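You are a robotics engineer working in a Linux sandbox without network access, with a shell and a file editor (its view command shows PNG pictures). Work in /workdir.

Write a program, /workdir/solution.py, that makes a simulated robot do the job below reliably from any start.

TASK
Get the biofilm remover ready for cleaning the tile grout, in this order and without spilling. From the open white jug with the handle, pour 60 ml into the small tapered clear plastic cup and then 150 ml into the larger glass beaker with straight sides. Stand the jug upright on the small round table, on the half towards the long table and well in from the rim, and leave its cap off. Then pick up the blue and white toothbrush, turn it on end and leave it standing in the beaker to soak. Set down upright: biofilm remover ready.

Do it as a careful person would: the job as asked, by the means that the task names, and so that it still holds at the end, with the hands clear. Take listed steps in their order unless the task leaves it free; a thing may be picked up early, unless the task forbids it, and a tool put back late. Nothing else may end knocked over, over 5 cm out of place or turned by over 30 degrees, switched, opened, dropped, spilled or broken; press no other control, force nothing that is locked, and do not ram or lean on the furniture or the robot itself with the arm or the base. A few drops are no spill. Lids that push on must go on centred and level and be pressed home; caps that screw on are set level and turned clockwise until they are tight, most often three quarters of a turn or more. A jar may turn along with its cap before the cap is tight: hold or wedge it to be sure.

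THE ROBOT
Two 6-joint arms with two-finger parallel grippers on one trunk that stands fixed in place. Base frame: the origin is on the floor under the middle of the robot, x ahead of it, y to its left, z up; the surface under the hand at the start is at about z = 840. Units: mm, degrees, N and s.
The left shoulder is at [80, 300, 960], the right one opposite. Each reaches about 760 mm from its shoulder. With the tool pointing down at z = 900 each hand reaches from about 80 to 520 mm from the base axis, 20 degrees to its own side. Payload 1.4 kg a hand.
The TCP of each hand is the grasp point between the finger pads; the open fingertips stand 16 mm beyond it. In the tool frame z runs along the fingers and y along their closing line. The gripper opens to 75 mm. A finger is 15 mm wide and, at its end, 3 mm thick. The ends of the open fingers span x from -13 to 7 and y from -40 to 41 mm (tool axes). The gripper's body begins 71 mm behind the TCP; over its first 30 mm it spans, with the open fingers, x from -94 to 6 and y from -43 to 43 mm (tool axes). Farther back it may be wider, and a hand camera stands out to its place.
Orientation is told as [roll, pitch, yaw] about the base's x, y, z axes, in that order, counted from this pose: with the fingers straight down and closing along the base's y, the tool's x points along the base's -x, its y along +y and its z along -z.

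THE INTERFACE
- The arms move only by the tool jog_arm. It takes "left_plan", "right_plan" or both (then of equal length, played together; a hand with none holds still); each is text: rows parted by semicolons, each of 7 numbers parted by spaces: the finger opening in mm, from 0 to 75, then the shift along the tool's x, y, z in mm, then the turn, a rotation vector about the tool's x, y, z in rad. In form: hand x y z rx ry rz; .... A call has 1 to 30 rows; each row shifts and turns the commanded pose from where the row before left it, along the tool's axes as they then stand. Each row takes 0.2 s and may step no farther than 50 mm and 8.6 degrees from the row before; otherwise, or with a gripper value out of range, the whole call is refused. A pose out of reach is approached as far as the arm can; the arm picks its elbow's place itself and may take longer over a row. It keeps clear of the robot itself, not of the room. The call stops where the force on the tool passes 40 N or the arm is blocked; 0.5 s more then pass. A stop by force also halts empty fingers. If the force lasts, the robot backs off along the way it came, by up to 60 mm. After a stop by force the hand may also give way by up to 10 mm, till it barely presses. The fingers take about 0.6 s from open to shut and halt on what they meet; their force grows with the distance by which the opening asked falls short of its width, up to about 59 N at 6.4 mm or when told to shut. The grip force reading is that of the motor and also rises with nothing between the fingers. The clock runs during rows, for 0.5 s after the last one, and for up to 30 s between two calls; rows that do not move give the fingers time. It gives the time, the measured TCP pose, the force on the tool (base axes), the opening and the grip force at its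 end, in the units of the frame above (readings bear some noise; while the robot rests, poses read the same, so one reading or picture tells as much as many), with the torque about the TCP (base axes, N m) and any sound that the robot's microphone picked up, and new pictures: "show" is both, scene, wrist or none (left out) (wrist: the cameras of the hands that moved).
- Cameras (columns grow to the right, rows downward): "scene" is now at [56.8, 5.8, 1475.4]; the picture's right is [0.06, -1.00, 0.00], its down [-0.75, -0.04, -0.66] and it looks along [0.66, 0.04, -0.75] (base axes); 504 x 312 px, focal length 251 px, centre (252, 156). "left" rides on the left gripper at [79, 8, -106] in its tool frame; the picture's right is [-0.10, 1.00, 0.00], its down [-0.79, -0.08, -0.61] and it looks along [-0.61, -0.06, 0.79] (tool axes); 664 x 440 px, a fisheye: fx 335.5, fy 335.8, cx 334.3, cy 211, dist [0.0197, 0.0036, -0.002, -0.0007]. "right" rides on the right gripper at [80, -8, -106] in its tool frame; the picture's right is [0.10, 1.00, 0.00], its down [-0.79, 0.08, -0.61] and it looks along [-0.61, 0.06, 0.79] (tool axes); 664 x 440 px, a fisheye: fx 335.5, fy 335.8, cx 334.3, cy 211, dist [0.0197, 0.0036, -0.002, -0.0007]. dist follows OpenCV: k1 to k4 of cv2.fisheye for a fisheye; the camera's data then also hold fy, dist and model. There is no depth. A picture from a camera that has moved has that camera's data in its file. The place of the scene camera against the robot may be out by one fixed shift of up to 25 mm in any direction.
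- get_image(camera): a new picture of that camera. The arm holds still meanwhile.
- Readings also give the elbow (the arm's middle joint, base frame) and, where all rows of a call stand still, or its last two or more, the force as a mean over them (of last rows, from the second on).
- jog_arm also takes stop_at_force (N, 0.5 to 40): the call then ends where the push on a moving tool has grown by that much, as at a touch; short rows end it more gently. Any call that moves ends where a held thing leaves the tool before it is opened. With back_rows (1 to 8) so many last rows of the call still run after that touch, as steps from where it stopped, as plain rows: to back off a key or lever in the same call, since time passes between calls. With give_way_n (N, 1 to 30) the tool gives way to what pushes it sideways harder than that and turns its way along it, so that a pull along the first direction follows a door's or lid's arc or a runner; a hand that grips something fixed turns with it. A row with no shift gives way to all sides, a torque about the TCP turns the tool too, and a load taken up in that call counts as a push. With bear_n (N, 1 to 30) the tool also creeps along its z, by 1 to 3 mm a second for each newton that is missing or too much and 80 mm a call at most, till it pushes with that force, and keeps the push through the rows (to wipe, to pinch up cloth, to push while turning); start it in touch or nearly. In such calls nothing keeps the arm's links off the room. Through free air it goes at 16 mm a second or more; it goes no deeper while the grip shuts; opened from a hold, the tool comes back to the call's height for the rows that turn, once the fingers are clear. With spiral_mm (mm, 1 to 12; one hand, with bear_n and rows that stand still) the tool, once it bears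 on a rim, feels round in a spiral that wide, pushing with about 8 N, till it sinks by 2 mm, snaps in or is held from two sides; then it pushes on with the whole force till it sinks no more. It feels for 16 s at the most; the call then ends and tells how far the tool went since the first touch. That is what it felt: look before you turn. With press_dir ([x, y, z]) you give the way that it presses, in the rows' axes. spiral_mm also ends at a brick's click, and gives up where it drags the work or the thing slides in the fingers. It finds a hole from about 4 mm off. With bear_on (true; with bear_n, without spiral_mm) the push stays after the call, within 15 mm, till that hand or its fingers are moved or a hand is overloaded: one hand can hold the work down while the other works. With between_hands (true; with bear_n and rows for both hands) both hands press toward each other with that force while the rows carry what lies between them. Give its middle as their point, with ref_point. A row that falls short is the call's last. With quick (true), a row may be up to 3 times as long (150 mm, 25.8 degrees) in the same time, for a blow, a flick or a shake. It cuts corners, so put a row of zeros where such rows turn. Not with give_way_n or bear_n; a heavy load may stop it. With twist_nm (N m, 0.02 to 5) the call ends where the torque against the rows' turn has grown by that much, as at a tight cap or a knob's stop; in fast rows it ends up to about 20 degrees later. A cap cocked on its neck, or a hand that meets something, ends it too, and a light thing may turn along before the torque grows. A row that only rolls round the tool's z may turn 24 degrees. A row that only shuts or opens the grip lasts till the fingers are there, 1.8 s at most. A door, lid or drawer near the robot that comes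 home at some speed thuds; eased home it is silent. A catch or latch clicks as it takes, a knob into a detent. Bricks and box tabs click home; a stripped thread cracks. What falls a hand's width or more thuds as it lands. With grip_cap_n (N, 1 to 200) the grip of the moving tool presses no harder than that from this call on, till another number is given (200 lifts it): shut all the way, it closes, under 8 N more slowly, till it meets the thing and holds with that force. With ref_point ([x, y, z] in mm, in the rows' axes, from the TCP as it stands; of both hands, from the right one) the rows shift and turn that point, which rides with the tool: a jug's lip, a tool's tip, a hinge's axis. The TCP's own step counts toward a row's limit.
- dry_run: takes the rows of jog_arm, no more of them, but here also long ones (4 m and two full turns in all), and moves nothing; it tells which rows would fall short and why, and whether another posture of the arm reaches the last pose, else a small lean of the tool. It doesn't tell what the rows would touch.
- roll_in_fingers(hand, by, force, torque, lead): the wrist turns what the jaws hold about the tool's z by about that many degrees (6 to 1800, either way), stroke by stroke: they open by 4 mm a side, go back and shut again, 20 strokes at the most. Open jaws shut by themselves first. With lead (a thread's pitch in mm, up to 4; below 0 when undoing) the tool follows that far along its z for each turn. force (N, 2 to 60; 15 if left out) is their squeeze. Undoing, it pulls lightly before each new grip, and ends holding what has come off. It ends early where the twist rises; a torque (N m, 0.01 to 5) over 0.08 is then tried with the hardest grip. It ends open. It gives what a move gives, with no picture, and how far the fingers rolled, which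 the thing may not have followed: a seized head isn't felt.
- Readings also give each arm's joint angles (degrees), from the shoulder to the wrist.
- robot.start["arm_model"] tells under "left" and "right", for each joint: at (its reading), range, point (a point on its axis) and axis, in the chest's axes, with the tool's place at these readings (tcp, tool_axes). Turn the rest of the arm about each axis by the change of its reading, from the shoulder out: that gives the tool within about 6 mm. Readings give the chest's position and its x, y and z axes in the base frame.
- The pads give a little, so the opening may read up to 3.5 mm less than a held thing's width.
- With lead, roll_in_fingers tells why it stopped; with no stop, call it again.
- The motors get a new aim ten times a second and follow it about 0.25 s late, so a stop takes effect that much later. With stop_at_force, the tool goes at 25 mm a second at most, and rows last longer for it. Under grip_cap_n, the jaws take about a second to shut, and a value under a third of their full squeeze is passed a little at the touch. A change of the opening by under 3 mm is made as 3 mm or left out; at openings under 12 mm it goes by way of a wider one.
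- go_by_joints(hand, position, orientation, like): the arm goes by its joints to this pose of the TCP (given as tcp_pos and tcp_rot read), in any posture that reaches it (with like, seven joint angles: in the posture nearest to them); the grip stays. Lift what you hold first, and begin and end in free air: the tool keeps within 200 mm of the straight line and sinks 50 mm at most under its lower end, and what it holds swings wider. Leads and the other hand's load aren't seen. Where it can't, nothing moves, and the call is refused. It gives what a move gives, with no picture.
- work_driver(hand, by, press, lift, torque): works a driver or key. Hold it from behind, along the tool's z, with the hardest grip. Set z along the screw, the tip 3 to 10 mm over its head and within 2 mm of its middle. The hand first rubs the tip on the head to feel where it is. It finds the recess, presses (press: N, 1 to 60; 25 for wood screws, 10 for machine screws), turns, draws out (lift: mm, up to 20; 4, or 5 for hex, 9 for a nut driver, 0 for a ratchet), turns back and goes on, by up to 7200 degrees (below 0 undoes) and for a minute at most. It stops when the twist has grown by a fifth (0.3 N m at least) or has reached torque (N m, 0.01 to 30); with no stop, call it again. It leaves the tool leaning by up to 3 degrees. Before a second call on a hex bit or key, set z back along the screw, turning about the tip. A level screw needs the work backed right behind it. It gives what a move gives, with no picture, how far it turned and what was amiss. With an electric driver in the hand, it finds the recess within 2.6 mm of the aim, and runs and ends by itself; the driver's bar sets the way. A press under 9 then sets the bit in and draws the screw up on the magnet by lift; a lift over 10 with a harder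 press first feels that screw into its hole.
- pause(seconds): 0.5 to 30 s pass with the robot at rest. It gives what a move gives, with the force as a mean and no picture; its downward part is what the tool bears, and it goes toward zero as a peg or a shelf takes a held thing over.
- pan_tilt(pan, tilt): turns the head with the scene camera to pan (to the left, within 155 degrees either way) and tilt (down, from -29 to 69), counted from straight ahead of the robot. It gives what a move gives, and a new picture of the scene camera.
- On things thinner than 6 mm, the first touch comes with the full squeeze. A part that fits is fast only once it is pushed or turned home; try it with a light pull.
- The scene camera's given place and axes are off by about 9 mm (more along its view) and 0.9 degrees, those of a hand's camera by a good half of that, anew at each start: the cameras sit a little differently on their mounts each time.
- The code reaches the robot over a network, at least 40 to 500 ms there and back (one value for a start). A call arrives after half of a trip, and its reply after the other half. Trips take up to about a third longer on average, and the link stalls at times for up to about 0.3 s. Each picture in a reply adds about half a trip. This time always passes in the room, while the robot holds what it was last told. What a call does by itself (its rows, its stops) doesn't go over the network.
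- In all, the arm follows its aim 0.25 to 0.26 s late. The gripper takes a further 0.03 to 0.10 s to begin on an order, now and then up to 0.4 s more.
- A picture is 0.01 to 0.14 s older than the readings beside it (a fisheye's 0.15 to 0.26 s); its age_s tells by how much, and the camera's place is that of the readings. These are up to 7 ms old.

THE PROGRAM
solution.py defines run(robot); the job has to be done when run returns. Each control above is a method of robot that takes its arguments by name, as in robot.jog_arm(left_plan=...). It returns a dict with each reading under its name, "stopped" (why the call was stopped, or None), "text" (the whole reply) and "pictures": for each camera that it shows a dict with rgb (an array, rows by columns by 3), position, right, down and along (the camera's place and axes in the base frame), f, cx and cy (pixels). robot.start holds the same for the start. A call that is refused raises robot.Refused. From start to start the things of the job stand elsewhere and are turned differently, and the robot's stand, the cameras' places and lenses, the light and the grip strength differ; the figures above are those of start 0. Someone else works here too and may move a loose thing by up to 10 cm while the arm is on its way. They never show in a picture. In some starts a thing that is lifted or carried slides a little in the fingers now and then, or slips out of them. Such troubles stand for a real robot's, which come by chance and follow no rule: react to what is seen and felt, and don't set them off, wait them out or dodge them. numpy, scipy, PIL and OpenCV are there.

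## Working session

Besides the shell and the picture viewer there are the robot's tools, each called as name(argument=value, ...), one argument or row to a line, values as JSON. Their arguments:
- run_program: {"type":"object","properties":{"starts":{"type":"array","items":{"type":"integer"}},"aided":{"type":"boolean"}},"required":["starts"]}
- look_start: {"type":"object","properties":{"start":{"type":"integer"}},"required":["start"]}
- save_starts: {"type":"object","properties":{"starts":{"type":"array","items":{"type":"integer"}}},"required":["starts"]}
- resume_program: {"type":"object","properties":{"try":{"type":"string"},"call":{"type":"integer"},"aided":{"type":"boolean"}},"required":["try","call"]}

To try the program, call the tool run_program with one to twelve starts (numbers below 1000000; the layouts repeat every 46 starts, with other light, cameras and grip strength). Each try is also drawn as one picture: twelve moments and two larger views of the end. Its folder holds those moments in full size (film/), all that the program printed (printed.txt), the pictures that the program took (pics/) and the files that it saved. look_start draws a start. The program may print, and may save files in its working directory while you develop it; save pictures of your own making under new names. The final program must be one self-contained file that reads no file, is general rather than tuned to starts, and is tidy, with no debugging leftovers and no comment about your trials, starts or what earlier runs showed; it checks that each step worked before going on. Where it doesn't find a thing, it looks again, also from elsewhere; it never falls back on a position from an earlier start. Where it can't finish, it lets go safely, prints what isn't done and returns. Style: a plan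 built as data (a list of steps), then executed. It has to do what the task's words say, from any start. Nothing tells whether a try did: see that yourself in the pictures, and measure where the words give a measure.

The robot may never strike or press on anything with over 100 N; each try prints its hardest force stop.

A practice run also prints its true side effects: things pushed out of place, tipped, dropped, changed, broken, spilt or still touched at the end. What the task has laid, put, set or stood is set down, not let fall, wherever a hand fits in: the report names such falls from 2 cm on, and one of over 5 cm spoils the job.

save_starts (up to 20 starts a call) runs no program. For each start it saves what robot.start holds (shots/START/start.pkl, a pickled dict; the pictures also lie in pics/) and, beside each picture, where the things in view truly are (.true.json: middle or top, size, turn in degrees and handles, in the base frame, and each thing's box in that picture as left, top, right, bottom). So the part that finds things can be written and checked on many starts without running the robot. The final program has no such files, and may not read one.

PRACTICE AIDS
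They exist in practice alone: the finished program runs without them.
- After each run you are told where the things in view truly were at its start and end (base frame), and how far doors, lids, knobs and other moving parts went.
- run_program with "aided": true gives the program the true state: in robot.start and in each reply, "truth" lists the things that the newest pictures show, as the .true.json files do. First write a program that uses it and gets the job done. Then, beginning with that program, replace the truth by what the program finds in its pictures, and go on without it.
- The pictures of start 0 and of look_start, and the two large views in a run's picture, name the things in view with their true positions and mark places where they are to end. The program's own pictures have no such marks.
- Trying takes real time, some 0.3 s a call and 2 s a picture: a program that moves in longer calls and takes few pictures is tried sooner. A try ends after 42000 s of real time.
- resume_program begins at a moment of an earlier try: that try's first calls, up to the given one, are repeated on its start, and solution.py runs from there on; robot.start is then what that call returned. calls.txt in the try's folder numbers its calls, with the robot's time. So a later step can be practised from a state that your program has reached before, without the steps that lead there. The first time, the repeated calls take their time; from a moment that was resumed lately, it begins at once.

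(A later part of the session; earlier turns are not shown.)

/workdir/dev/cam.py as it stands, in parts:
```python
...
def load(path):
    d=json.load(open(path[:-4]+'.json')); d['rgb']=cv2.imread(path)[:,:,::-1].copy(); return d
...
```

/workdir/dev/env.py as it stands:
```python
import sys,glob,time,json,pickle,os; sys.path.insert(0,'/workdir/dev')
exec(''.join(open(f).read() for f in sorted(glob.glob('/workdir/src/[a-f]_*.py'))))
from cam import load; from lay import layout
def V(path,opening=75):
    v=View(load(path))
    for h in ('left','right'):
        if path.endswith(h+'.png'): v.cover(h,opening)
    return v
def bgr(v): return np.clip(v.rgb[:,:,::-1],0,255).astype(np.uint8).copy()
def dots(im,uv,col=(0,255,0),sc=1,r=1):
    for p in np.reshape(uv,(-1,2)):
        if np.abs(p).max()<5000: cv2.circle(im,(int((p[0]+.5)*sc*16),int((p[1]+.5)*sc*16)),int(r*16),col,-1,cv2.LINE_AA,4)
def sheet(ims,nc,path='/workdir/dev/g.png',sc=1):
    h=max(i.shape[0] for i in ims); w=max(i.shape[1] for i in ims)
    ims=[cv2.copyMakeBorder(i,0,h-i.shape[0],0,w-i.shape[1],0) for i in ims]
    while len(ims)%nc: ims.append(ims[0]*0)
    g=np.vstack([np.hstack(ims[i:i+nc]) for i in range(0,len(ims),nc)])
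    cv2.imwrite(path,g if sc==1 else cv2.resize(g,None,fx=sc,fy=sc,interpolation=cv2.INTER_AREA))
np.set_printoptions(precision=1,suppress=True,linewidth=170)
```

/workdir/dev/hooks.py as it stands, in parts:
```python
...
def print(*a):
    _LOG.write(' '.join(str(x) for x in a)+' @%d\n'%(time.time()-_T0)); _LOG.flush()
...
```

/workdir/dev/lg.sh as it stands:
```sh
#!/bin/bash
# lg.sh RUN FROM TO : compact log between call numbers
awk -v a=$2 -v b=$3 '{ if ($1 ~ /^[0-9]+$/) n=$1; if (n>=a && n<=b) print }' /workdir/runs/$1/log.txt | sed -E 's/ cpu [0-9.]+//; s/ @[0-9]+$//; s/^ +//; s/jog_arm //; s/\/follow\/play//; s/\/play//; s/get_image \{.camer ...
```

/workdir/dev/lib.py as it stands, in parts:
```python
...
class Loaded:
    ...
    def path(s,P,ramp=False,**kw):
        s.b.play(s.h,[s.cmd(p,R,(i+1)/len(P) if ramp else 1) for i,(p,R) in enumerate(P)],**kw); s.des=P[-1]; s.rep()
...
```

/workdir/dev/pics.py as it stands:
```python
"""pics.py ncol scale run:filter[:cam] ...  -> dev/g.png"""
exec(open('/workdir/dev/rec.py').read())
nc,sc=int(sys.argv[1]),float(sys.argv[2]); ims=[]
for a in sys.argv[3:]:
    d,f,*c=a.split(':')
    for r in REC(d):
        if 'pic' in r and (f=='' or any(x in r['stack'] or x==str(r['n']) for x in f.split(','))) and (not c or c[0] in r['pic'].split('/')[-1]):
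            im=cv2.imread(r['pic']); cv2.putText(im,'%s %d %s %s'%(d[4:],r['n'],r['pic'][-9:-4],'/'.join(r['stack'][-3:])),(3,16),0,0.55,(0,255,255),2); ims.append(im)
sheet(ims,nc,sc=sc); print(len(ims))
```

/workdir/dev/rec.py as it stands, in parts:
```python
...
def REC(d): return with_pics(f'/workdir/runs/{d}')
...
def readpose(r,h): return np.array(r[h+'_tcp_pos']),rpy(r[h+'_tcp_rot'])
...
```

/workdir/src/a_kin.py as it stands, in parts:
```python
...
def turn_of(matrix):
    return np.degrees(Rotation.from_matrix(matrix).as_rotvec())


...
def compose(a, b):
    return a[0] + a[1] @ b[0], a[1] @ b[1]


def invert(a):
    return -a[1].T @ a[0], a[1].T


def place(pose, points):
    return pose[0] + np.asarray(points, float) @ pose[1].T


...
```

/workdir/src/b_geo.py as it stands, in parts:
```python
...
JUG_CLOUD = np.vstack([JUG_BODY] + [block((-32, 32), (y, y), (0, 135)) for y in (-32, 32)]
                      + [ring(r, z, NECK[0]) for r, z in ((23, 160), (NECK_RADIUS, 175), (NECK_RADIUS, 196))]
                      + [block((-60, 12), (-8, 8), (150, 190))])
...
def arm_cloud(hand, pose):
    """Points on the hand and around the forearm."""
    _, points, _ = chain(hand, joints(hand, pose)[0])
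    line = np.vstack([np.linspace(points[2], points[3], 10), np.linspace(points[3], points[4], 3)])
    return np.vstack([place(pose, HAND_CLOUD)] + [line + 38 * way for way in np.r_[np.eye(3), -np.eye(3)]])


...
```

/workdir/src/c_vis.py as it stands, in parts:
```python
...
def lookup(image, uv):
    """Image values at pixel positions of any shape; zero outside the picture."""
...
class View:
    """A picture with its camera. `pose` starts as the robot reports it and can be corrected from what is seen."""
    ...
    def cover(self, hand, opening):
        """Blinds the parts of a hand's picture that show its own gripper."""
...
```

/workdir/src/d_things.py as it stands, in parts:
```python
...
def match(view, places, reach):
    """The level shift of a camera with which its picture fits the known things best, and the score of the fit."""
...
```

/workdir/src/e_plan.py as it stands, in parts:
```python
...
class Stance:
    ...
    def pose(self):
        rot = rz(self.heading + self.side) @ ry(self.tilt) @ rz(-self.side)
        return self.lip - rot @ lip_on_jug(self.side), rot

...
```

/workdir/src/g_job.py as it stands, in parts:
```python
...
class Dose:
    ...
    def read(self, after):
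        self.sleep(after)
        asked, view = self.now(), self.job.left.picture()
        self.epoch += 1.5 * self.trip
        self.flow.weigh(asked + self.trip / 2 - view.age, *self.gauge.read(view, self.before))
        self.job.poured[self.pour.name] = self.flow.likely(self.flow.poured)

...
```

View /workdir/dev/g.png

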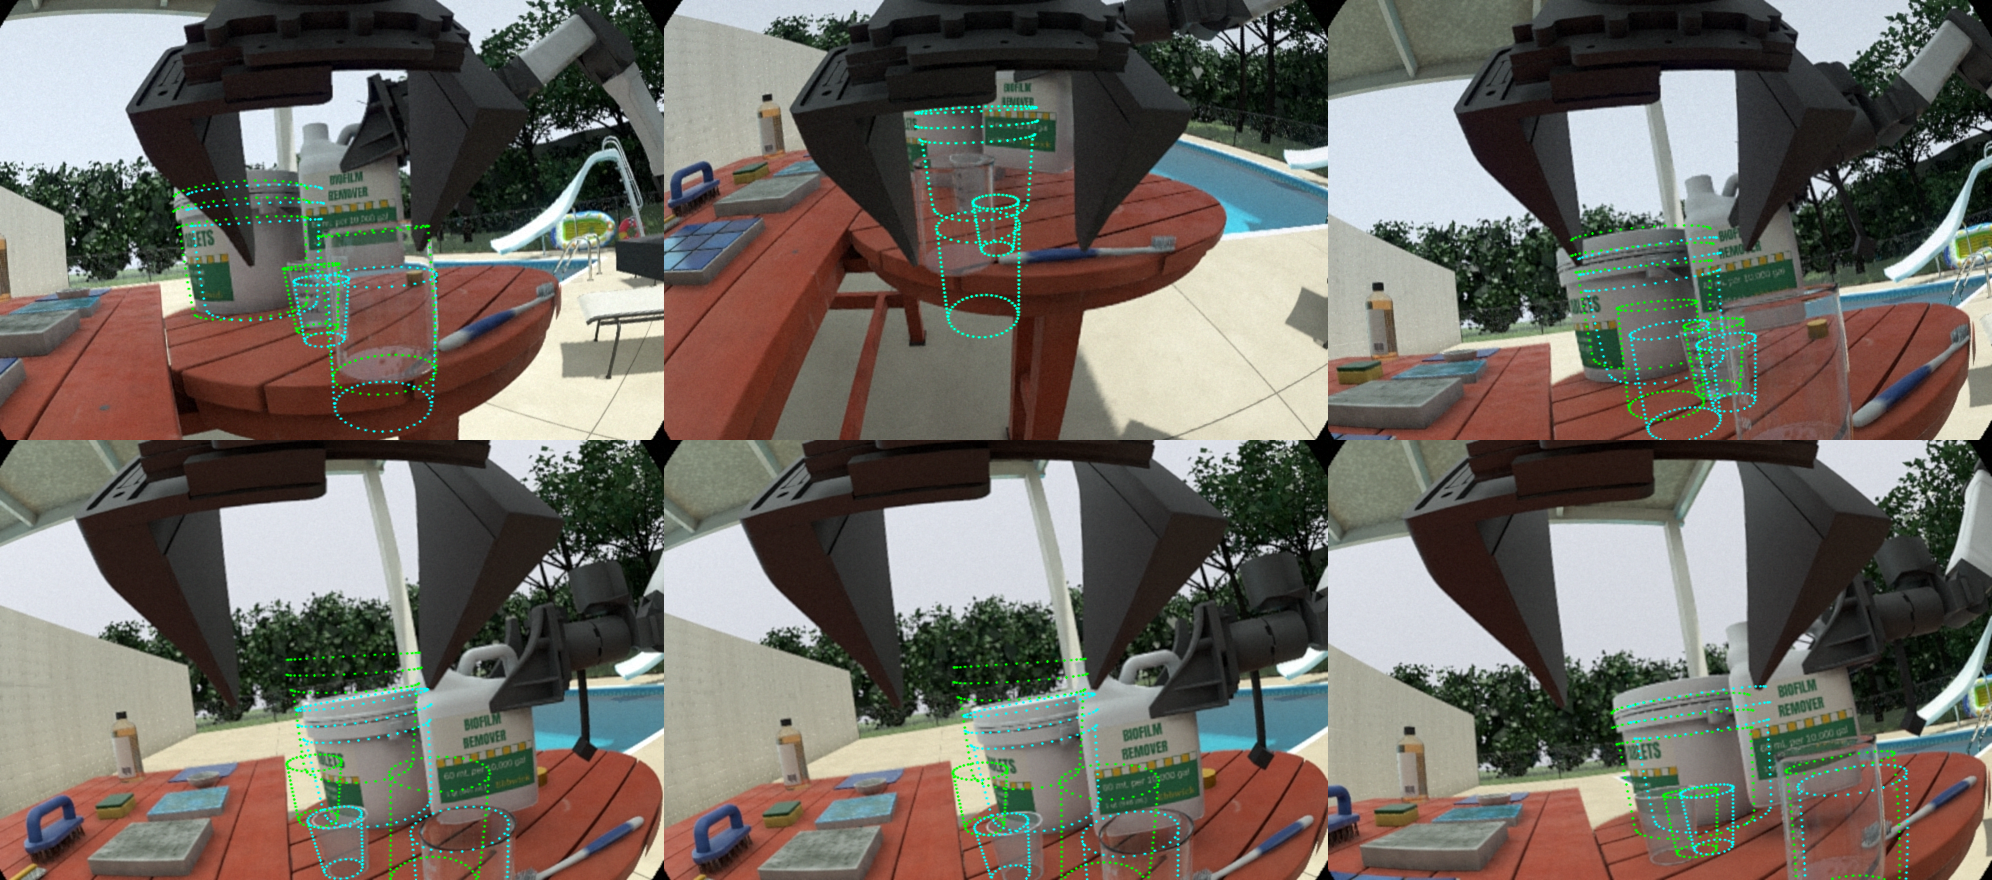

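```bash
cd /workdir && cat src/d_things.py; sed -n 76,110p src/b_geo.py
```

```text
# ---------------------------------------------------------------- the things and how they look

def tube(path, radius, step=7.0):
    """Samples (point, direction, radius) along a line of points."""
    path, samples = np.array(path, float), []
    for a, b in zip(path, path[1:]):
        count = max(1, round(np.linalg.norm(b - a) / step))
        samples += [np.r_[a + (b - a) * (k + 0.5) / count, unit(b - a), radius] for k in range(count)]
    return np.array(samples)


def loop(points, step=7.0):
    """Samples (point, direction) round a closed line."""
    return tube(np.vstack([points, points[:1]]), 0.0, step)[:, :6]


def flanks(samples, eye):
    """The two edges that a tube shows to an eye, as samples and their outward normals."""
    normals = unit(np.cross(samples[:, 3:6], samples[:, :3] - eye))
    normals = np.vstack([normals, -normals])
    samples = np.vstack([samples, samples])
    return np.hstack([samples[:, :3] + normals * samples[:, 6:], samples[:, 3:6]]), normals


def cone_sides(eye, x, low, high, step=7.0):
    """The two side edges of an upright round thing between two (radius, z)."""
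    off = eye[:2] - [x, 0]
    slope = (high[0] - low[0]) / (high[1] - low[1])
    spread = math.degrees(math.acos(np.clip((low[0] + slope * (eye[2] - low[1])) / np.linalg.norm(off), -1, 1)))
    ways = [towards(bearing(off) + side * spread) for side in (-1, 1)]
    return np.vstack([tube([r * way + [x, 0, z] for r, z in (low, high)], 0.0, step) for way in ways])[:, :6]


def facing(samples, eye):
    """Those samples of an anticlockwise level loop that are on the near side."""
    return samples[np.sum(np.cross(samples[:, 3:6], UP) * (eye - samples[:, :3]), axis=1) > 0]


def silhouette(parts, eye, step=9.0):
    """Samples (point, direction) along the outer edge that convex parts, together, show to an eye."""
    ahead = parts[0].mean(0) - eye
    aside = unit(np.cross(UP, ahead))
    axes = np.array([aside, np.cross(unit(ahead), aside), unit(ahead)]).T

    def flat(points):
        local = (points - eye) @ axes
        return (local[:, :2] / np.maximum(local[:, 2:], 5.0) * np.linalg.norm(ahead)).astype(np.float32)

    hulls = [part[cv2.convexHull(flat(part), returnPoints=False)[:, 0]] for part in parts]
    hulls, samples = [np.vstack([hull, hull[:1]]) for hull in hulls], []
    for hull in hulls:
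        run = np.r_[0, np.cumsum(np.linalg.norm(np.diff(flat(hull), axis=0), axis=1))]
        before, after = (np.array([np.interp(np.arange(1, run[-1] - 1, step) + off, run, axis) for axis in hull.T]).T
                         for off in (-0.5, 0.5))
        points, free = (before + after) / 2, np.ones(len(before), bool)
        for corners in (flat(other) for other in hulls if other is not hull):
            sides, offs = unit(np.diff(corners, axis=0)), flat(points)[:, None] - corners[:-1]
            free &= np.any(sides[:, 0] * offs[..., 1] - sides[:, 1] * offs[..., 0] < -0.3, axis=1)
        samples.append(np.c_[points, unit(after - before)][free])
    return np.vstack(samples)


class Thing:
    """A shape: its edges and colour marks as an eye sees them, and the posts (x, radius, height) that bound it."""
    round, coloured, posts, sure, weight, step = True, False, (), 0.3, 1.0, 7.0

    def outline(self, eye):
        return np.zeros((0, 6))

    def marks(self, eye):
        return []


class Vessel(Thing):
    """A clear round vessel; its rim and foot both show all round. Liquid in it greys the wall by `faint` or more."""
    sure, step = 0.2, 4.0

    def __init__(self, foot, rim, height, wall, floor, faint):
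        self.foot, self.radius, self.height, self.wall, self.floor, self.faint = foot, rim, height, wall, floor, faint
        self.rim, self.base = loop(ring(rim, height, count=32)), loop(ring(foot, 1.0, count=20))
        self.posts = [(0, rim + 1.5, height)]

    def outline(self, eye):
        sides = cone_sides(eye, 0, (self.foot, 2), (self.radius - 0.8, self.height - 2), 4.5)
        return np.vstack([self.rim, self.base, sides])

    def marks(self, eye):
        return [('red', np.vstack([ring(self.foot / 2, 0, count=4), [[0, 0, self.height / 3]]]), -0.15)]

    def inner(self, z):
        return self.foot + (self.radius - 0.8 - self.foot) * z / self.height - self.wall

    def volume(self, z):
        low, high = self.inner(self.floor), self.inner(z)
        return np.pi * (z - self.floor) * (low * low + low * high + high * high) / 3000


class Pail(Thing):
    posts, sure, step = [(0, 116, 182)], 0.42, 12.0
    lid, base = loop(ring(106, 179, count=48), 14), loop(ring(89, 1, count=40), 14)
    bands = np.vstack([loop(ring(radius, z, count=48), 14) for radius, z in ((108, 156), (103, 132))])

    def outline(self, eye):
        top = self.lid if eye[2] > 200 else facing(self.lid, eye)
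        return np.vstack([top, facing(self.bands, eye), facing(self.base, eye),
                          cone_sides(eye, 0, (90, 4), (99, 128), 10)])

    def marks(self, eye):
        return [('pale', np.vstack([ring(90, 175), ring(80, 110), ring(75, 15)]), 0.3)]

    def room(self, points):
        """Least distance from the tapering pail of points in its frame."""
        radius = np.interp(points[:, 2], [0, 125, 150], [90, 100, 108])
        return np.min(np.maximum(np.hypot(points[:, 0], points[:, 1]) - radius, points[:, 2] - 182))


class Cap(Thing):
    posts, sure, weight = [(0, 22, 22)], 0.35, 0.5

    def marks(self, eye):
        return [('yellow', np.vstack([ring(17, 21), ring(8, 21)]), 0.7), ('yellow', ring(32, 16), -0.7)]


class Jug(Thing):
    round, posts, sure, step = False, [(-34, 37, 190), (0, 34, 190), (34, 37, 196)], 0.55, 12.0
    mouth = loop(ring(NECK_RADIUS - 1.5, NECK[2], NECK[0], 20))
    label = loop(np.array([(-54, 31.2, 31), (54, 31.2, 31), (54, 31.2, 73), (-54, 31.2, 73)]), 12)
    solid = np.vstack([rounded(6, z)[::2] for z in (12, 70, 135)] + [ring(9, 182, NECK[0], 6)])

    def __init__(self):
        profile = ((6.3, 0), (1.8, 1.8), (0, 6.3), (0, 132.5), (0.8, 137.3), (3.1, 141.6), (6.7, 144.7), (11, 146.4))
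        body = np.vstack([rounded(inset, z, 32) for inset, z in profile] + [ring(21.6, 166.7, NECK[0], 24)])
        neck = np.vstack([ring(NECK_RADIUS, z, NECK[0], 32) for z in (164, NECK[2])])
        joint = np.vstack([ring(radius, side * y) for radius, y in ((7.1, 8.6), (4.6, 10.6)) for side in (-1, 1)])
        handle = [(-54.3, 0, 140), (-53.3, 0, 175), (-44.7, 0, 183.4), (-5, 0, 183.4), (10, 0, 165)]
        self.parts = [body, neck] + [np.vstack([joint[:, [0, 2, 1]] + end for end in ends])
                                     for ends in zip(handle, handle[1:])]

    def outline(self, eye):
        parts = [silhouette(self.parts, eye)]
        if eye[2] - NECK[2] > 0.12 * np.linalg.norm(eye):
            parts.append(self.mouth)
        if eye[1] - 32 > 0.25 * np.linalg.norm(eye):
            parts.append(self.label)
        return np.vstack(parts)

    def marks(self, eye):
        side = 32 * np.sign(eye[1])
        label = [('green', block((-45, 45), (side, side), (38, 64), 30), 0.1 * np.sign(side))]
        return [('red', self.solid, -0.5), ('pale', self.solid, 0.25)] + label * int(abs(eye[1]) > 32 + 0.3 * abs(eye[0]))


class Brush(Thing):
    """The toothbrush's frame lies on the table under its middle, with x towards the head."""
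    round, coloured, posts, sure, weight = False, True, [(x, 11, 17) for x in range(-85, 86, 17)], 0.7, 0.5
    shaft = np.vstack([tube([(-88, 0, 4.5), (-10, 0, 4.5)], 6.3), tube([(10, 0, 3.5), (60, 0, 3.5)], 3.8)])

    def outline(self, eye):
        return flanks(self.shaft, eye)[0]

    def marks(self, eye):
        def line(a, b):
            return block((a, b), (0, 0), (7, 7), 4)[::4]

        white = np.vstack([line(-92, -76), line(3, 19)])
        return [('blue', line(-71, -2), 0.6), ('blue', white, -0.3), ('red', line(25, 90), -0.3),
                ('blue', block((-60, -10), (-17, 17), (2, 2), 40), -0.4)]


class Glimpse(Thing):
    """As much of a thing as a picture would show, were the thing at a pose; `share` is how much that is."""

    def __init__(self, view, thing, pose):
        eye = place(invert(pose), view.pose[0])
        outline = thing.outline(eye)
        shown = lookup(view.open, view.project(place(pose, outline[:, :3]))) > 0.9
        self.shown, self.share = outline[shown], shown.mean()
        self.colours = thing.marks(eye) if thing.coloured else []

    def outline(self, eye):
        return self.shown

    def marks(self, eye):
        return self.colours


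THINGS = {'pail': Pail(), 'jug': Jug(), 'brush': Brush(), 'cap': Cap(),
          'beaker': Vessel(34.5, 35.5, 95.0, 1.5, 2.0, 0.07), 'cup': Vessel(22.0, 29.5, 68.0, 0.8, 1.5, 0.025)}


def posts_of(name, pose):
    return [(*place(pose, [x, 0, 0])[:2], radius, height) for x, radius, height in THINGS[name].posts]


# ---------------------------------------------------------------- finding things

def likeness(view, thing, positions, rotations, sigma, alike=False):
    """How well a picture shows a thing in each of many poses; `alike` if the poses differ only a little."""
    eyes = np.einsum('nji,nj->ni', rotations, view.pose[0] - positions)
    sides = np.zeros(len(eyes)) if alike else np.round(np.arctan2(eyes[:, 1], eyes[:, 0]) * 5)
    origins, axes = (positions - view.pose[0]) @ view.pose[1], rotations.transpose(0, 2, 1) @ view.pose[1]
    origins, axes, scores = origins.astype(np.float32), axes.astype(np.float32), np.zeros(len(eyes))
    for side in np.unique(sides):
        chosen = np.nonzero(sides == side)[0]
        eye = np.median(eyes[chosen], axis=0)
        outline, marks = thing.outline(eye).astype(np.float32), thing.marks(eye)
        for part in np.array_split(chosen, len(chosen) // 3000 + 1):
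            if len(outline):
                points = origins[part, None] + outline[:, :3] @ axes[part]
                uv = view.pixels(points)
                way = unit(view.pixels(points + outline[:, 3:] @ axes[part]) - uv)
                edges = lookup(view.edges(sigma), uv)
                scores[part] += np.mean(edges[..., 0] * (way[..., 1] ** 2 - way[..., 0] ** 2)
                                        - edges[..., 1] * 2 * way[..., 0] * way[..., 1], axis=1)
            for colour, points, weight in marks:
                uv = view.pixels(origins[part, None] + points.astype(np.float32) @ axes[part])
                scores[part] += weight * np.mean(lookup(view.field(colour), uv) * lookup(view.open, uv), axis=1)
    return scores


def standing(sets):
    """Poses on the table from rows of x, y and heading."""
    return np.c_[sets[:, :2], np.full(len(sets), TABLE)], turn(sets[:, 2:3] * UP)


def sharpness(view, position, step):
    """The blur of the edges, in pixels, that suits a search in steps of so many mm."""
    pixels = 0.45 * step * view.focal[0] / np.linalg.norm(position - view.pose[0])
    return min((1.0, 1.5, 2.2, 3.2, 4.5), key=lambda sigma: abs(sigma - pixels))


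def search(views, thing, spots, headings, step):
    """The pose on the table, from among spots and headings, that the pictures show best, and its score."""
    middle = on_table(spots.mean(0))

    def score(sets, step, alike=False):
        total = 0.0
        for view in views:
            if thing.round:
                off = view.pose[0][:2] - sets[:, :2]
                sets = np.c_[sets[:, :2], np.degrees(np.arctan2(off[:, 1], off[:, 0]))]
            total = total + likeness(view, thing, *standing(sets), sharpness(view, middle, step), alike)
        return total / len(views)

    sets = np.vstack([np.c_[spots[:, :2], np.full(len(spots), heading)] for heading in headings])
    scores, found = score(sets, step), []
    for _ in range(5):
        best = sets[np.argmax(scores)]
        scores[(np.hypot(*(sets - best)[:, :2].T) < 2.5 * step) & (np.abs(wrap(sets[:, 2] - best[2])) < 35)] = -9
        best = refine(lambda s: score(s, step, True), best, (step / 2, step / 2, 6), 3, 80)[0]
        found.append(refine(lambda s: score(s, 0, True), best, (step / 4, step / 4, 3), 5, 80))
    best, value = max(found, key=lambda one: one[1])
    return (on_table(best), rz(best[2])), value


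def locate(view, thing, pose, point, doubt, lean):
    """The pose near a given one that one picture shows best, and its score.

    A point of the thing may be off by `doubt` along the thing's axes, and the thing turned about it by `lean`.
    """
    spread, glimpse = np.r_[np.broadcast_to(doubt, 3), np.broadcast_to(lean, 3)], Glimpse(view, thing, pose)
    if len(glimpse.shown) < 12:
        return pose, 0.0

    def poses(sets):
        turns = turn(sets[:, 3:])
        return place(pose, point + sets[:, :3] - turns @ point), pose[1] @ turns

    def score(sets, step):
        sigma = sharpness(view, place(pose, point), step)
        return likeness(view, glimpse, *poses(sets), sigma, True) - 0.006 * np.square(sets / spread).sum(1)

    step, found = spread[:3].max() / 2, []
    sets = np.random.default_rng(0).standard_normal((2500, 6)) * spread * [1.3, 1.3, 1.3, 0.7, 0.7, 0.7]
    scores = score(sets, step)
    for _ in range(5):
        best = sets[np.argmax(scores)]
        scores[np.linalg.norm((sets - best)[:, :3], axis=1) < 1.5 * step] = -9
        best = refine(lambda s: score(s, step), best, spread / 2.5, 4, 120)[0]
        found.append(refine(lambda s: score(s, 0), best, spread / 6, 7, 120))
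    best = max(found, key=lambda one: one[1])[0]
    glimpse = Glimpse(view, thing, [part[0] for part in poses(best[None])])
    best, value = refine(lambda s: score(s, 0), best, spread / 10, 6, 120)
    return tuple(part[0] for part in poses(best[None])), value


def nudge(view, thing, pose, doubt):
    """The pose on the table, a few mm from a given one, that a picture shows best, and its score."""
    def score(sets, step):
        far = np.square((sets[:, :2] - pose[0][:2]) / doubt).sum(1)
        return likeness(view, thing, *standing(sets), sharpness(view, pose[0], step), True) - 0.006 * far

    best = np.r_[pose[0][:2], heading_of(pose)]
    for step, spread in ((doubt, doubt), (0, doubt / 3)):
        best, value = refine(lambda s: score(s, step), best, (spread, spread, 0.01 if thing.round else spread / 2), 4, 96)
    return (on_table(best), rz(best[2])), value


def fuse(sightings, doubt):
    """The shift that agrees best with sightings (shift, line of sight, doubt across it, doubt along it)."""
    weight, total = np.eye(3) / doubt ** 2, np.zeros(3)
    for shift, sight, across, along in sightings:
        deep = np.outer(unit(sight), unit(sight))
        one = (np.eye(3) - deep) / across ** 2 + deep / along ** 2
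        weight, total = weight + one, total + one @ shift
    return np.linalg.solve(weight, total)


def in_sight(view, name, places):
    """The share of a thing that lies in a picture and is not hidden by the jug or the pail."""
    points = place(places[name], [(x, 0, k * high) for x, _, high in THINGS[name].posts for k in (0.05, 0.5, 0.95)])
    solid = [post for other in {'jug', 'pail'} & set(places) - {name} for post in posts_of(other, places[other])]
    rays = view.pose[0] + (points - view.pose[0])[:, None] * np.linspace(0, 0.92, 40)[:, None]
    return np.mean((lookup(view.open, view.project(points)) > 0.5) & ~within(rays, solid).any(1))


def match(view, places, reach):
    """The level shift of a camera with which its picture fits the known things best, and the score of the fit."""
    names = [name for name in places if in_sight(view, name, places) > 0.3]

    def score(shifts, step):
        total = -0.15 * np.square(shifts / reach).sum(1)
        for name in names:
            positions = places[name][0] - np.c_[shifts, np.zeros(len(shifts))]
            rotations = np.broadcast_to(places[name][1], (len(shifts), 3, 3))
            sigma = sharpness(view, places[name][0], step)
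            total += THINGS[name].weight * likeness(view, THINGS[name], positions, rotations, sigma, True)
        return total

    shifts = block((-reach, reach), (-reach, reach), (0, 0), 5)[::2, :2]
    best, value = refine(lambda s: score(s, 4), shifts[np.argmax(score(shifts, 8))], (4, 4), 4, 64)
    return np.r_[best, 0.0], value


def find_table(view):
    """The small table's pose from the scene camera: a red oval that runs into the long table at one end."""
    red = blur(view.field('red'), 1.5)
    rim = ring(1.0, 0.0, count=48) * np.r_[OVAL, 0]
    free = rim[rim[:, 0] < 0.4 * OVAL[0]]
    outward = unit(free / np.r_[OVAL, 1] ** 2)
    beyond = block((LONG_TABLE_EDGE + 100, LONG_TABLE_EDGE + 400), (0, 500), (0, 0), 150)

    def score(sets, band):
        positions, rotations = standing(sets)

        def redness(points):
            return lookup(red, view.project(positions[:, None] + points @ rotations.transpose(0, 2, 1))).mean(1)

        return (redness(free - band * outward) - redness(free + band * outward - 22 * UP)
                + 0.3 * redness(0.6 * rim) + 0.3 * redness(beyond))

    sets = block((350, 1100), (-700, 500), (0, 0), 35)[::2]
    sets = np.vstack([sets + [0, 0, heading] for heading in range(0, 360, 20)])
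    best = refine(lambda s: score(s, 25), sets[np.argmax(score(sets, 35))], (25, 25, 12))[0]
    table = (on_table(best), rz(best[2]))
    table = (table[0], rz(plank_heading(view, table) - PLANK_SKEW))
    level_by_planks(view, table, 1.2)
    best, value = refine(lambda s: score(np.c_[s, np.full(len(s), bearing(table[1][:, 0]))], 9), best[:2], (15, 15))
    return (on_table(best), table[1]), value
def room(points, posts):
    """Least distance of the points from the posts, sideways or above."""
    posts = np.reshape(posts, (-1, 4))
    beside = np.hypot(points[:, :1] - posts[:, 0], points[:, 1:2] - posts[:, 1]) - posts[:, 2]
    return np.min(np.maximum(beside, points[:, 2:] - TABLE - posts[:, 3]), initial=300.0)


def within(points, posts):
    """Whether each point lies in one of the posts."""
    posts, high = np.reshape(posts, (-1, 4)), points[..., 2:] - TABLE
    near = np.linalg.norm(points[..., None, :2] - posts[:, :2], axis=-1) < posts[:, 2]
    return np.any(near & (high > 0) & (high < posts[:, 3]), axis=-1)


def shifted(pose, by):
    return pose[0] + by, pose[1]


def backed(pose, distance):
    return shifted(pose, -distance * pose[1][:, 2])


def heading_of(pose):
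    return bearing(pose[1][:, 0])


def flat_on_table(pose):
    return on_table(pose[0]), rz(heading_of(pose))


def radial(point):
    """Azimuth of a point as seen from the right shoulder."""
    return bearing(point[:2] - ARM_BASE['right'][:2])
```

```bash
cd /workdir && grep -il "moved by\|someone" runs/02[3-6]*/*.txt | head; cat > /tmp/ev.py <<'E'
exec(open('/workdir/dev/rec.py').read())
for d in sorted(glob.glob('/workdir/runs/0[12]*')):
    if not os.path.exists(d+'/rec.pkl'): continue
    try: R=pickle.load(open(d+'/rec.pkl','rb'))
    except Exception: continue
    last={}; t=0; pose=None; done=set()
    for r in R:
        if 'time_s' in r: pose=r
        for x in r.get('truth') or []:
            n=x['name']
            if n in ('lab beaker','dosing cup','jug cap','toothbrush') and n not in done:
                c=np.array(x['centre'])
                if n in last and np.linalg.norm(c-last[n][0])>15 :
                    done.add(n)
                    if abs(c[2]-last[n][0][2])<1.5 and x.get('tilt',0)<3 and np.linalg.norm(c-last[n][0])<110:
                        print(d[-11:],n,c-last[n][0],'calls',last[n][1],r['n'],'dist L/R %.0f %.0f'%tuple(np.linalg.norm(np.array(pose[h+'_tcp_pos'])-last[n][0]) for h in('left','right')),'/'.join(r['stack'][-4:]))
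                last[n]=(c,r['n'])
E
python3 /tmp/ev.py
```

```text
/022_start8 lab beaker [-30. -19.   0.] calls 56 57 dist L/R 214 156 carry/_move2/move/jump
/022_start8 toothbrush [-16. -17.   0.] calls 56 57 dist L/R 348 261 carry/_move2/move/jump
025_start12 dosing cup [ 24. -25.   0.] calls 284 285 dist L/R 644 122 take_jug/grasp_jug/grip/play
025_start19 lab beaker [ 47. -21.   0.] calls 56 57 dist L/R 99 199 watch/travel/follow/play
/025_start2 toothbrush [ 10. -26.   0.] calls 154 155 dist L/R 550 64 grasp_brush/travel/follow/play
026_start12 dosing cup [ 25. -15.   0.] calls 217 218 dist L/R 571 177 bring/_move2/move/jump
/026_start5 dosing cup [ 7. 26.  0.] calls 85 86 dist L/R 194 133 bring/_move2/move/jump
```

```bash
cd /workdir && dev/lg.sh 026_start12 59 60 130; dev/lg.sh 026_start12 69 71 130; grep -h is_gone runs/02[56]*/log.txt | awk '{print $3,$4}' | sort -k2 -n | tail -8 | tr '\n' ';'; python3 dev/pics.py 3 1 026_start12:60,71,83:left
```

```text
59 t=113.1 left travel [578.8, 32.1, 1024.9] w 75.1 
60 IMG left g/watch/look/picture
. planks 0.97 turn [-4. -4.9 1.3] shift [-16.2 1. 18.4]
. match [5. 3.5 0. ] 1.14
. nudge pail 0.48 moved [-1.7 -7.5] err [16.3 -16.5] 
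. nudge cap 0.54 moved [9.2 14. ] err [-7.6 27.2] 
. nudge cup 0.48 moved [0.4 -1.1] err [-3.4 -3.7] 
. search cup 0.48 err [-5.3 -0.5] 
. nudge cup 0.48 moved [0.1 -0.4] err [-3.5 -3.7] 
. find cup True err [-3.5 -3.7] 
. locate cup 0.49 moved [-1.8 2.3 1.6] turn 
. watch ## WATCH cup az 135 dist 311 high 225 far redness [13. 13. 9.7 4.2 -3.2]
. prepare ## PLAN cup side 90 heading 3 lip z 89 onset 76.3 grip [-8.2 1.7 114.5]
69 t=120.0 go_by_joints right _move2/move/jump [670.9, -159.7, 995.6] w 60.5 
70 IMG right <genexpr>/g/sight_lip/picture
71 IMG left <genexpr>/g/sight_lip/picture
. locate jug 0.84 moved [-0.2 -1.8 -2.5] turn [0. -0.1 -0.1]
. see_load True grip [-8.3 2.2 127.1] pivot [-0.2 11.8 0.9]
. is_gone True 0.485
. search cup 0.23 err [58.7 -45.8] 
. nudge cup 0.08 moved [10.1 8.5] err [6.6 4.8] 
. find cup True err [58.7 -45.8] 
. sight_lip ## LIP cup true lip-vessel [10.4 -10.4 186.5] believed-true [-71.5 44.6 2.6] tilt 44.7 true 45.9 turn err [1.3 -2.6 0.
False -0.015;False -0.013;False -0.013;False -0.011;False -0.010;False -0.006;False 0.077;True 0.485;3
```

View /workdir/dev/g.png

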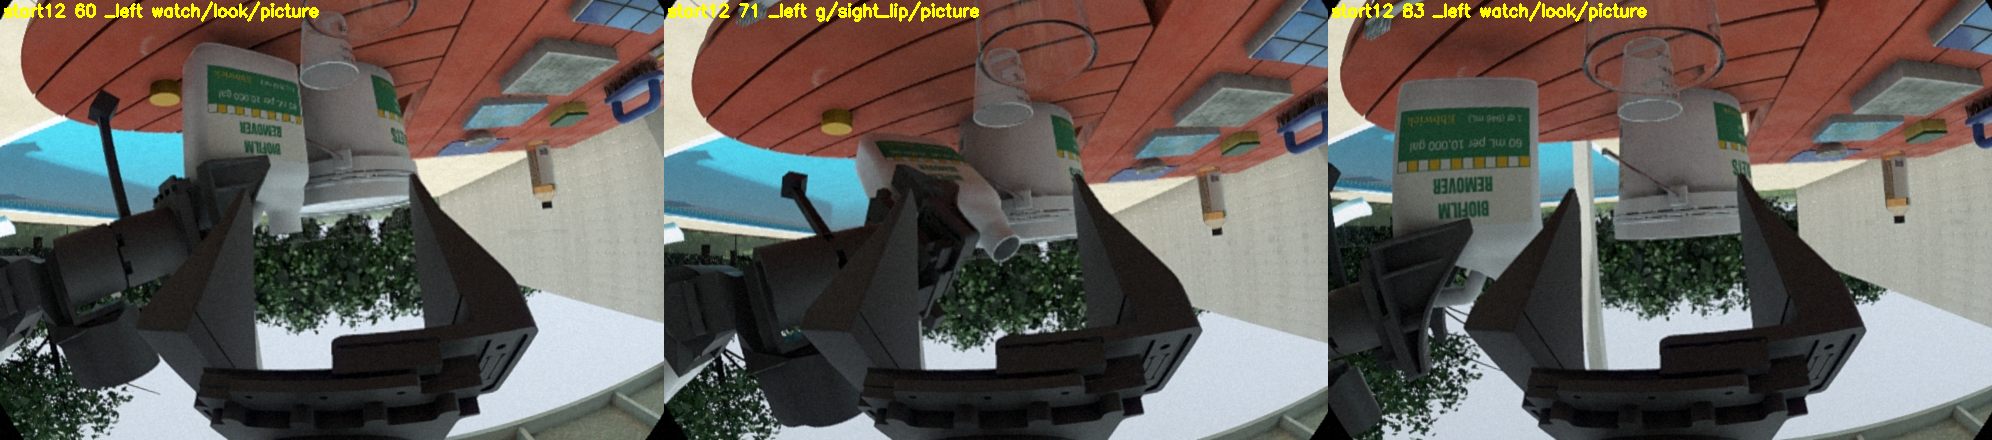

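```bash
cd /workdir && python3 - <<'E'
exec(open('/workdir/dev/rec.py').read())
R=REC('026_start12')
for r in R:
    if 59<=r['n']<=72:
        if 'time_s' in r:
            rd=readpose(r,'right'); l=readpose(r,'left')
            a=arm_cloud('left',l); b=np.vstack([arm_cloud('right',rd),place(compose(rd,invert(r['grip'])),JUG_CLOUD)])
            d,k=cKDTree(b).query(a); j=d.argmin()
            print(r['n'],np.array(r['left_tcp_pos']),np.array(r['left_joint angles']),np.array(r['left_force']),'R',rd[0],'gap %.0f'%d[j],place(invert(l),a[j]),place(invert(rd),b[k[j]]))
        else: 
            if 'left' in r['pic']: p=load(r['pic']); print(r['n'],np.array(p['position']),np.array(p['along'])*100,p.get('age_s'))
E
```

```text
59 [ 578.8   32.1 1024.9] [ 25.   55.2   0.   19.7  63.9  77.6 -16.2] [ 5.3 -2.   1. ] R [ 644.5 -167.2  995.2] gap 104 [-67.  -46.7 -42. ] [-73.8  53.  -71. ]
60 [ 492.6  129.1 1046.8] [ 65.1 -73.8 -17.7] 0.195
61 [ 580.6   30.2 1020.4] [ 25.1  55.1   0.   21.   62.7  77.6 -16.2] [ 3.4 -1.1  1.4] R [ 642.5 -168.6  994.7] gap 101 [-80.5 -49.8 -56.5] [-94.  53. -71.]
63 [ 580.5   30.2 1020.4] [ 25.1  55.    0.   21.2  62.6  77.6 -16.2] [ 3.7 -1.6  0.3] R [ 667.1 -180.5 1000.5] gap 126 [-53.5 -43.5 -27.5] [-53.6  53.  -71. ]
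65 [ 580.5   30.2 1020.5] [ 25.1  55.    0.   21.1  62.6  77.6 -16.2] [ 3.8 -1.1  0.2] R [ 669.5 -171.5  996.1] gap 93 [-80.5 -49.8 -56.5] [ -94.   44. -101.]
67 [ 580.5   30.2 1020.5] [ 25.1  55.    0.   21.1  62.6  77.6 -16.2] [ 3.2 -2.7  0.8] R [ 670.5 -170.8  999.7] gap 70 [-53.5 -43.5 -27.5] [ -94.   44. -101.]
69 [ 580.6   30.6 1020.8] [ 25.   55.    0.   21.2  62.6  77.6 -16.3] [ 4.9 -2.8  1.2] R [ 670.9 -159.7  995.6] gap 46 [-40.  -40.3 -13. ] [ -94.   44. -101.]
71 [ 493.7  128.5 1046.5] [ 65.2 -73.9 -17. ] 0.213
72 [ 580.4   30.2 1020.7] [ 25.1  55.    0.   21.2  62.6  77.6 -16.3] [ 3.7 -1.1  1.2] R [ 671.2 -157.7  993.7] gap 45 [-40.  -40.3 -13. ] [ -94.   44. -101.]
```

```bash
cd /workdir && cat > /tmp/sh.py <<'E'
exec(open('/workdir/dev/rec.py').read())
orb=cv2.ORB_create(800)
for d in sorted(glob.glob('/workdir/runs/02[3-6]*')):
    R=REC(d.split('/')[-1]); w=None
    for r in R:
        if r['call']=='jog_arm' and 'left_plan' in r['args']: w=None; mv=r
        if 'pic' in r and 'left' in r['pic'][-10:]:
            if 'watch' in r['stack']: w=r
            elif w is not None:
                a,b=(View(load(x['pic'])) for x in (w,r))
                k=[orb.detectAndCompute(bgr(v),None) for v in (a,b)]
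                m=cv2.BFMatcher(cv2.NORM_HAMMING,True).match(k[0][1],k[1][1])
                p=np.array([k[0][0][x.queryIdx].pt for x in m]); q=np.array([k[1][0][x.trainIdx].pt for x in m])
                a.cover('left',75); ok=(lookup(a.open,p)>.9)&(np.linalg.norm(p-q,axis=1)<60)
                rows=np.array([x.split() for x in mv['args']['left_plan'].split(';')],float)
                print(d[-11:],w['n'],r['n'],'px',np.median((q-p)[ok],axis=0),'reported turn',turn_of(a.pose[1].T@b.pose[1]),'mm',b.pose[0]-a.pose[0],'age',a.age,'last row',np.degrees(rows[-1,4:]),'elbow',mv['left_joint angles'][3]); w=None
E
python3 /tmp/sh.py; cat runs/026_start1/pics/$(ls runs/026_start1/pics | grep left.json | sed -n 3p) | head -c 700
```

```text
025_start12 47 60 px [-3.  16.8] reported turn [-0.5  0.1  0.3] mm [ 0.5 -0.5  1.3] age 0.198 last row [ 2.4 -2.6  4.2] elbow 18.6
025_start19 28 41 px [ 2.5 -2.4] reported turn [-0.2 -0.2  0.1] mm [ 1.2 -1.2  0. ] age 0.216 last row [ 3.1 -2.8  4.5] elbow 44.3
025_start19 60 71 px [0. 0.] reported turn [-0. -0.  0.] mm [ 0.2 -0.3  0.1] age 0.234 last row [-4.3 -1.  -3.1] elbow 52.1
025_start19 142 145 px [0. 1.] reported turn [ 0.1 -0.  -0. ] mm [-0.2 -0.1 -0.3] age 0.225 last row [ 3.1 -4.   1.6] elbow 106.4
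/025_start2 79 94 px [0. 0.] reported turn [-0.1 -0.   0. ] mm [ 0.3 -0.2 -0.9] age 0.197 last row [ 2.4 -3.   3.4] elbow 32.3
/025_start2 111 122 px [0. 0.] reported turn [ 0. -0. -0.] mm [ 0.  -0.1 -0.3] age 0.192 last row [4.5 1.  3.1] elbow 40.8
/025_start2 185 190 px [0. 0.] reported turn [-0.1 -0.   0.1] mm [ 0.4 -0.4  0.2] age 0.202 last row [ 3.  -2.9  4.9] elbow 79.2
025_start26 112 127 px [0. 0.] reported turn [-0.1 -0.   0.1] mm [ 0.3 -0.4  0. ] age 0.183 last row [ 2.3 -3.1  4.8] elbow 40.7
025_start26 144 157 px [0. 0.] reported turn [ 0.  -0.  -0.1] mm [-0.3 -0.4 -0.5] age 0.181 last row [ 3.9 -0.7  3.1] elbow 42.9
025_start26 215 220 px [0. 0.] reported turn [-0.1 -0.   0. ] mm [ 0.4 -0.3  0.2] age 0.177 last row [ 2.8 -2.8  4.3] elbow 82.1
025_start31 216 231 px [0. 0.] reported turn [-0. -0.  0.] mm [ 0.3 -0.3 -0.1] age 0.188 last row [ 2.9 -2.6  3. ] elbow 72.4
025_start31 248 261 px [0. 0.] reported turn [ 0.1 -0.  -0.1] mm [ 0.   0.8 -0.9] age 0.172 last row [0. 0. 0.] elbow 74.9
025_start31 315 318 px [0. 0.] reported turn [-0. -0.  0.] mm [ 0.3 -0.2  0.1] age 0.19 last row [ 3.  -3.4  3.5] elbow 91.7
/026_start1 51 66 px [0. 0.] reported turn [-0. -0.  0.] mm [ 0.2 -0.3  0.1] age 0.173 last row [ 2.9 -2.6  4.8] elbow 44.8
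026_start12 60 71 px [ 4.2 19. ] reported turn [-0.4  0.1  0.2] mm [ 1.1 -0.6 -0.3] age 0.195 last row [ 2.3 -2.6  3.7] elbow 19.7
026_start12 85 98 px [ 0.  -2.4] reported turn [-0.3  0.   0.2] mm [ 0.2 -0.3  1.8] age 0.208 last row [0.2 1.6 0.6] elbow 20.3
026_start12 215 230 px [0. 0.] reported turn [ 0. -0.  0.] mm [-0.2 -0.2  0. ] age 0.205 last row [ 2.9 -2.8  4.9] elbow 79.3
026_start19 26 33 px [0. 0.] reported turn [-0. -0.  0.] mm [ 0.1 -0.1 -0.1] age 0.21 last row [ 3.3 -2.9  4.8] elbow 44.3
026_start19 89 100 px [0. 0.] reported turn [-0.  0. -0.] mm [-0.2  0.   0.1] age 0.216 last row [0. 0. 0.] elbow 58.1
026_start19 191 195 px [0. 0.] reported turn [-0. -0.  0.] mm [ 0.3 -0.3  0.2] age 0.219 last row [ 2.4 -2.7  4.9] elbow 73.8
026_start26 52 67 px [0. 0.] reported turn [-0.1 -0.1  0.1] mm [ 0.4 -0.4  0.2] age 0.165 last row [ 2.3 -3.1  4.8] elbow 40.2
026_start26 111 124 px [0. 0.] reported turn [-0. -0.  0.] mm [ 0.2 -0.2 -0.1] age 0.194 last row [4.4 0.3 3.1] elbow 38.4
026_start26 178 189 px [0. 0.] reported turn [-0.  -0.   0.1] mm [ 0.3 -0.3  0.1] age 0.191 last row [ 2.2 -2.7  5.2] elbow 37.6
026_start26 284 288 px [0. 0.] reported turn [-0.1 -0.   0.1] mm [ 0.5 -0.3  0.2] age 0.174 last row [ 2.7 -3.1  4.9] elbow 81.3
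/026_start5 26 39 px [0. 0.] reported turn [-0.1 -0.1  0.1] mm [ 0.5 -0.4  0.1] age 0.212 last row [ 3.2 -3.   4.6] elbow 45.9
{"position": [356.7, 58.4, 1038.5], "right": [0.4883, 0.8706, 0.0604], "down": [0.1817, -0.1691, 0.9687], "along": [0.8536, -0.462, -0.2408], "f": 335.5, "cx": 334.3, "cy": 211.0, "fy": 335.8, "dist": [0.0197, 0.0036, -0.002, -0.0007], "model": "fisheye", "age_s": 0.168}
```

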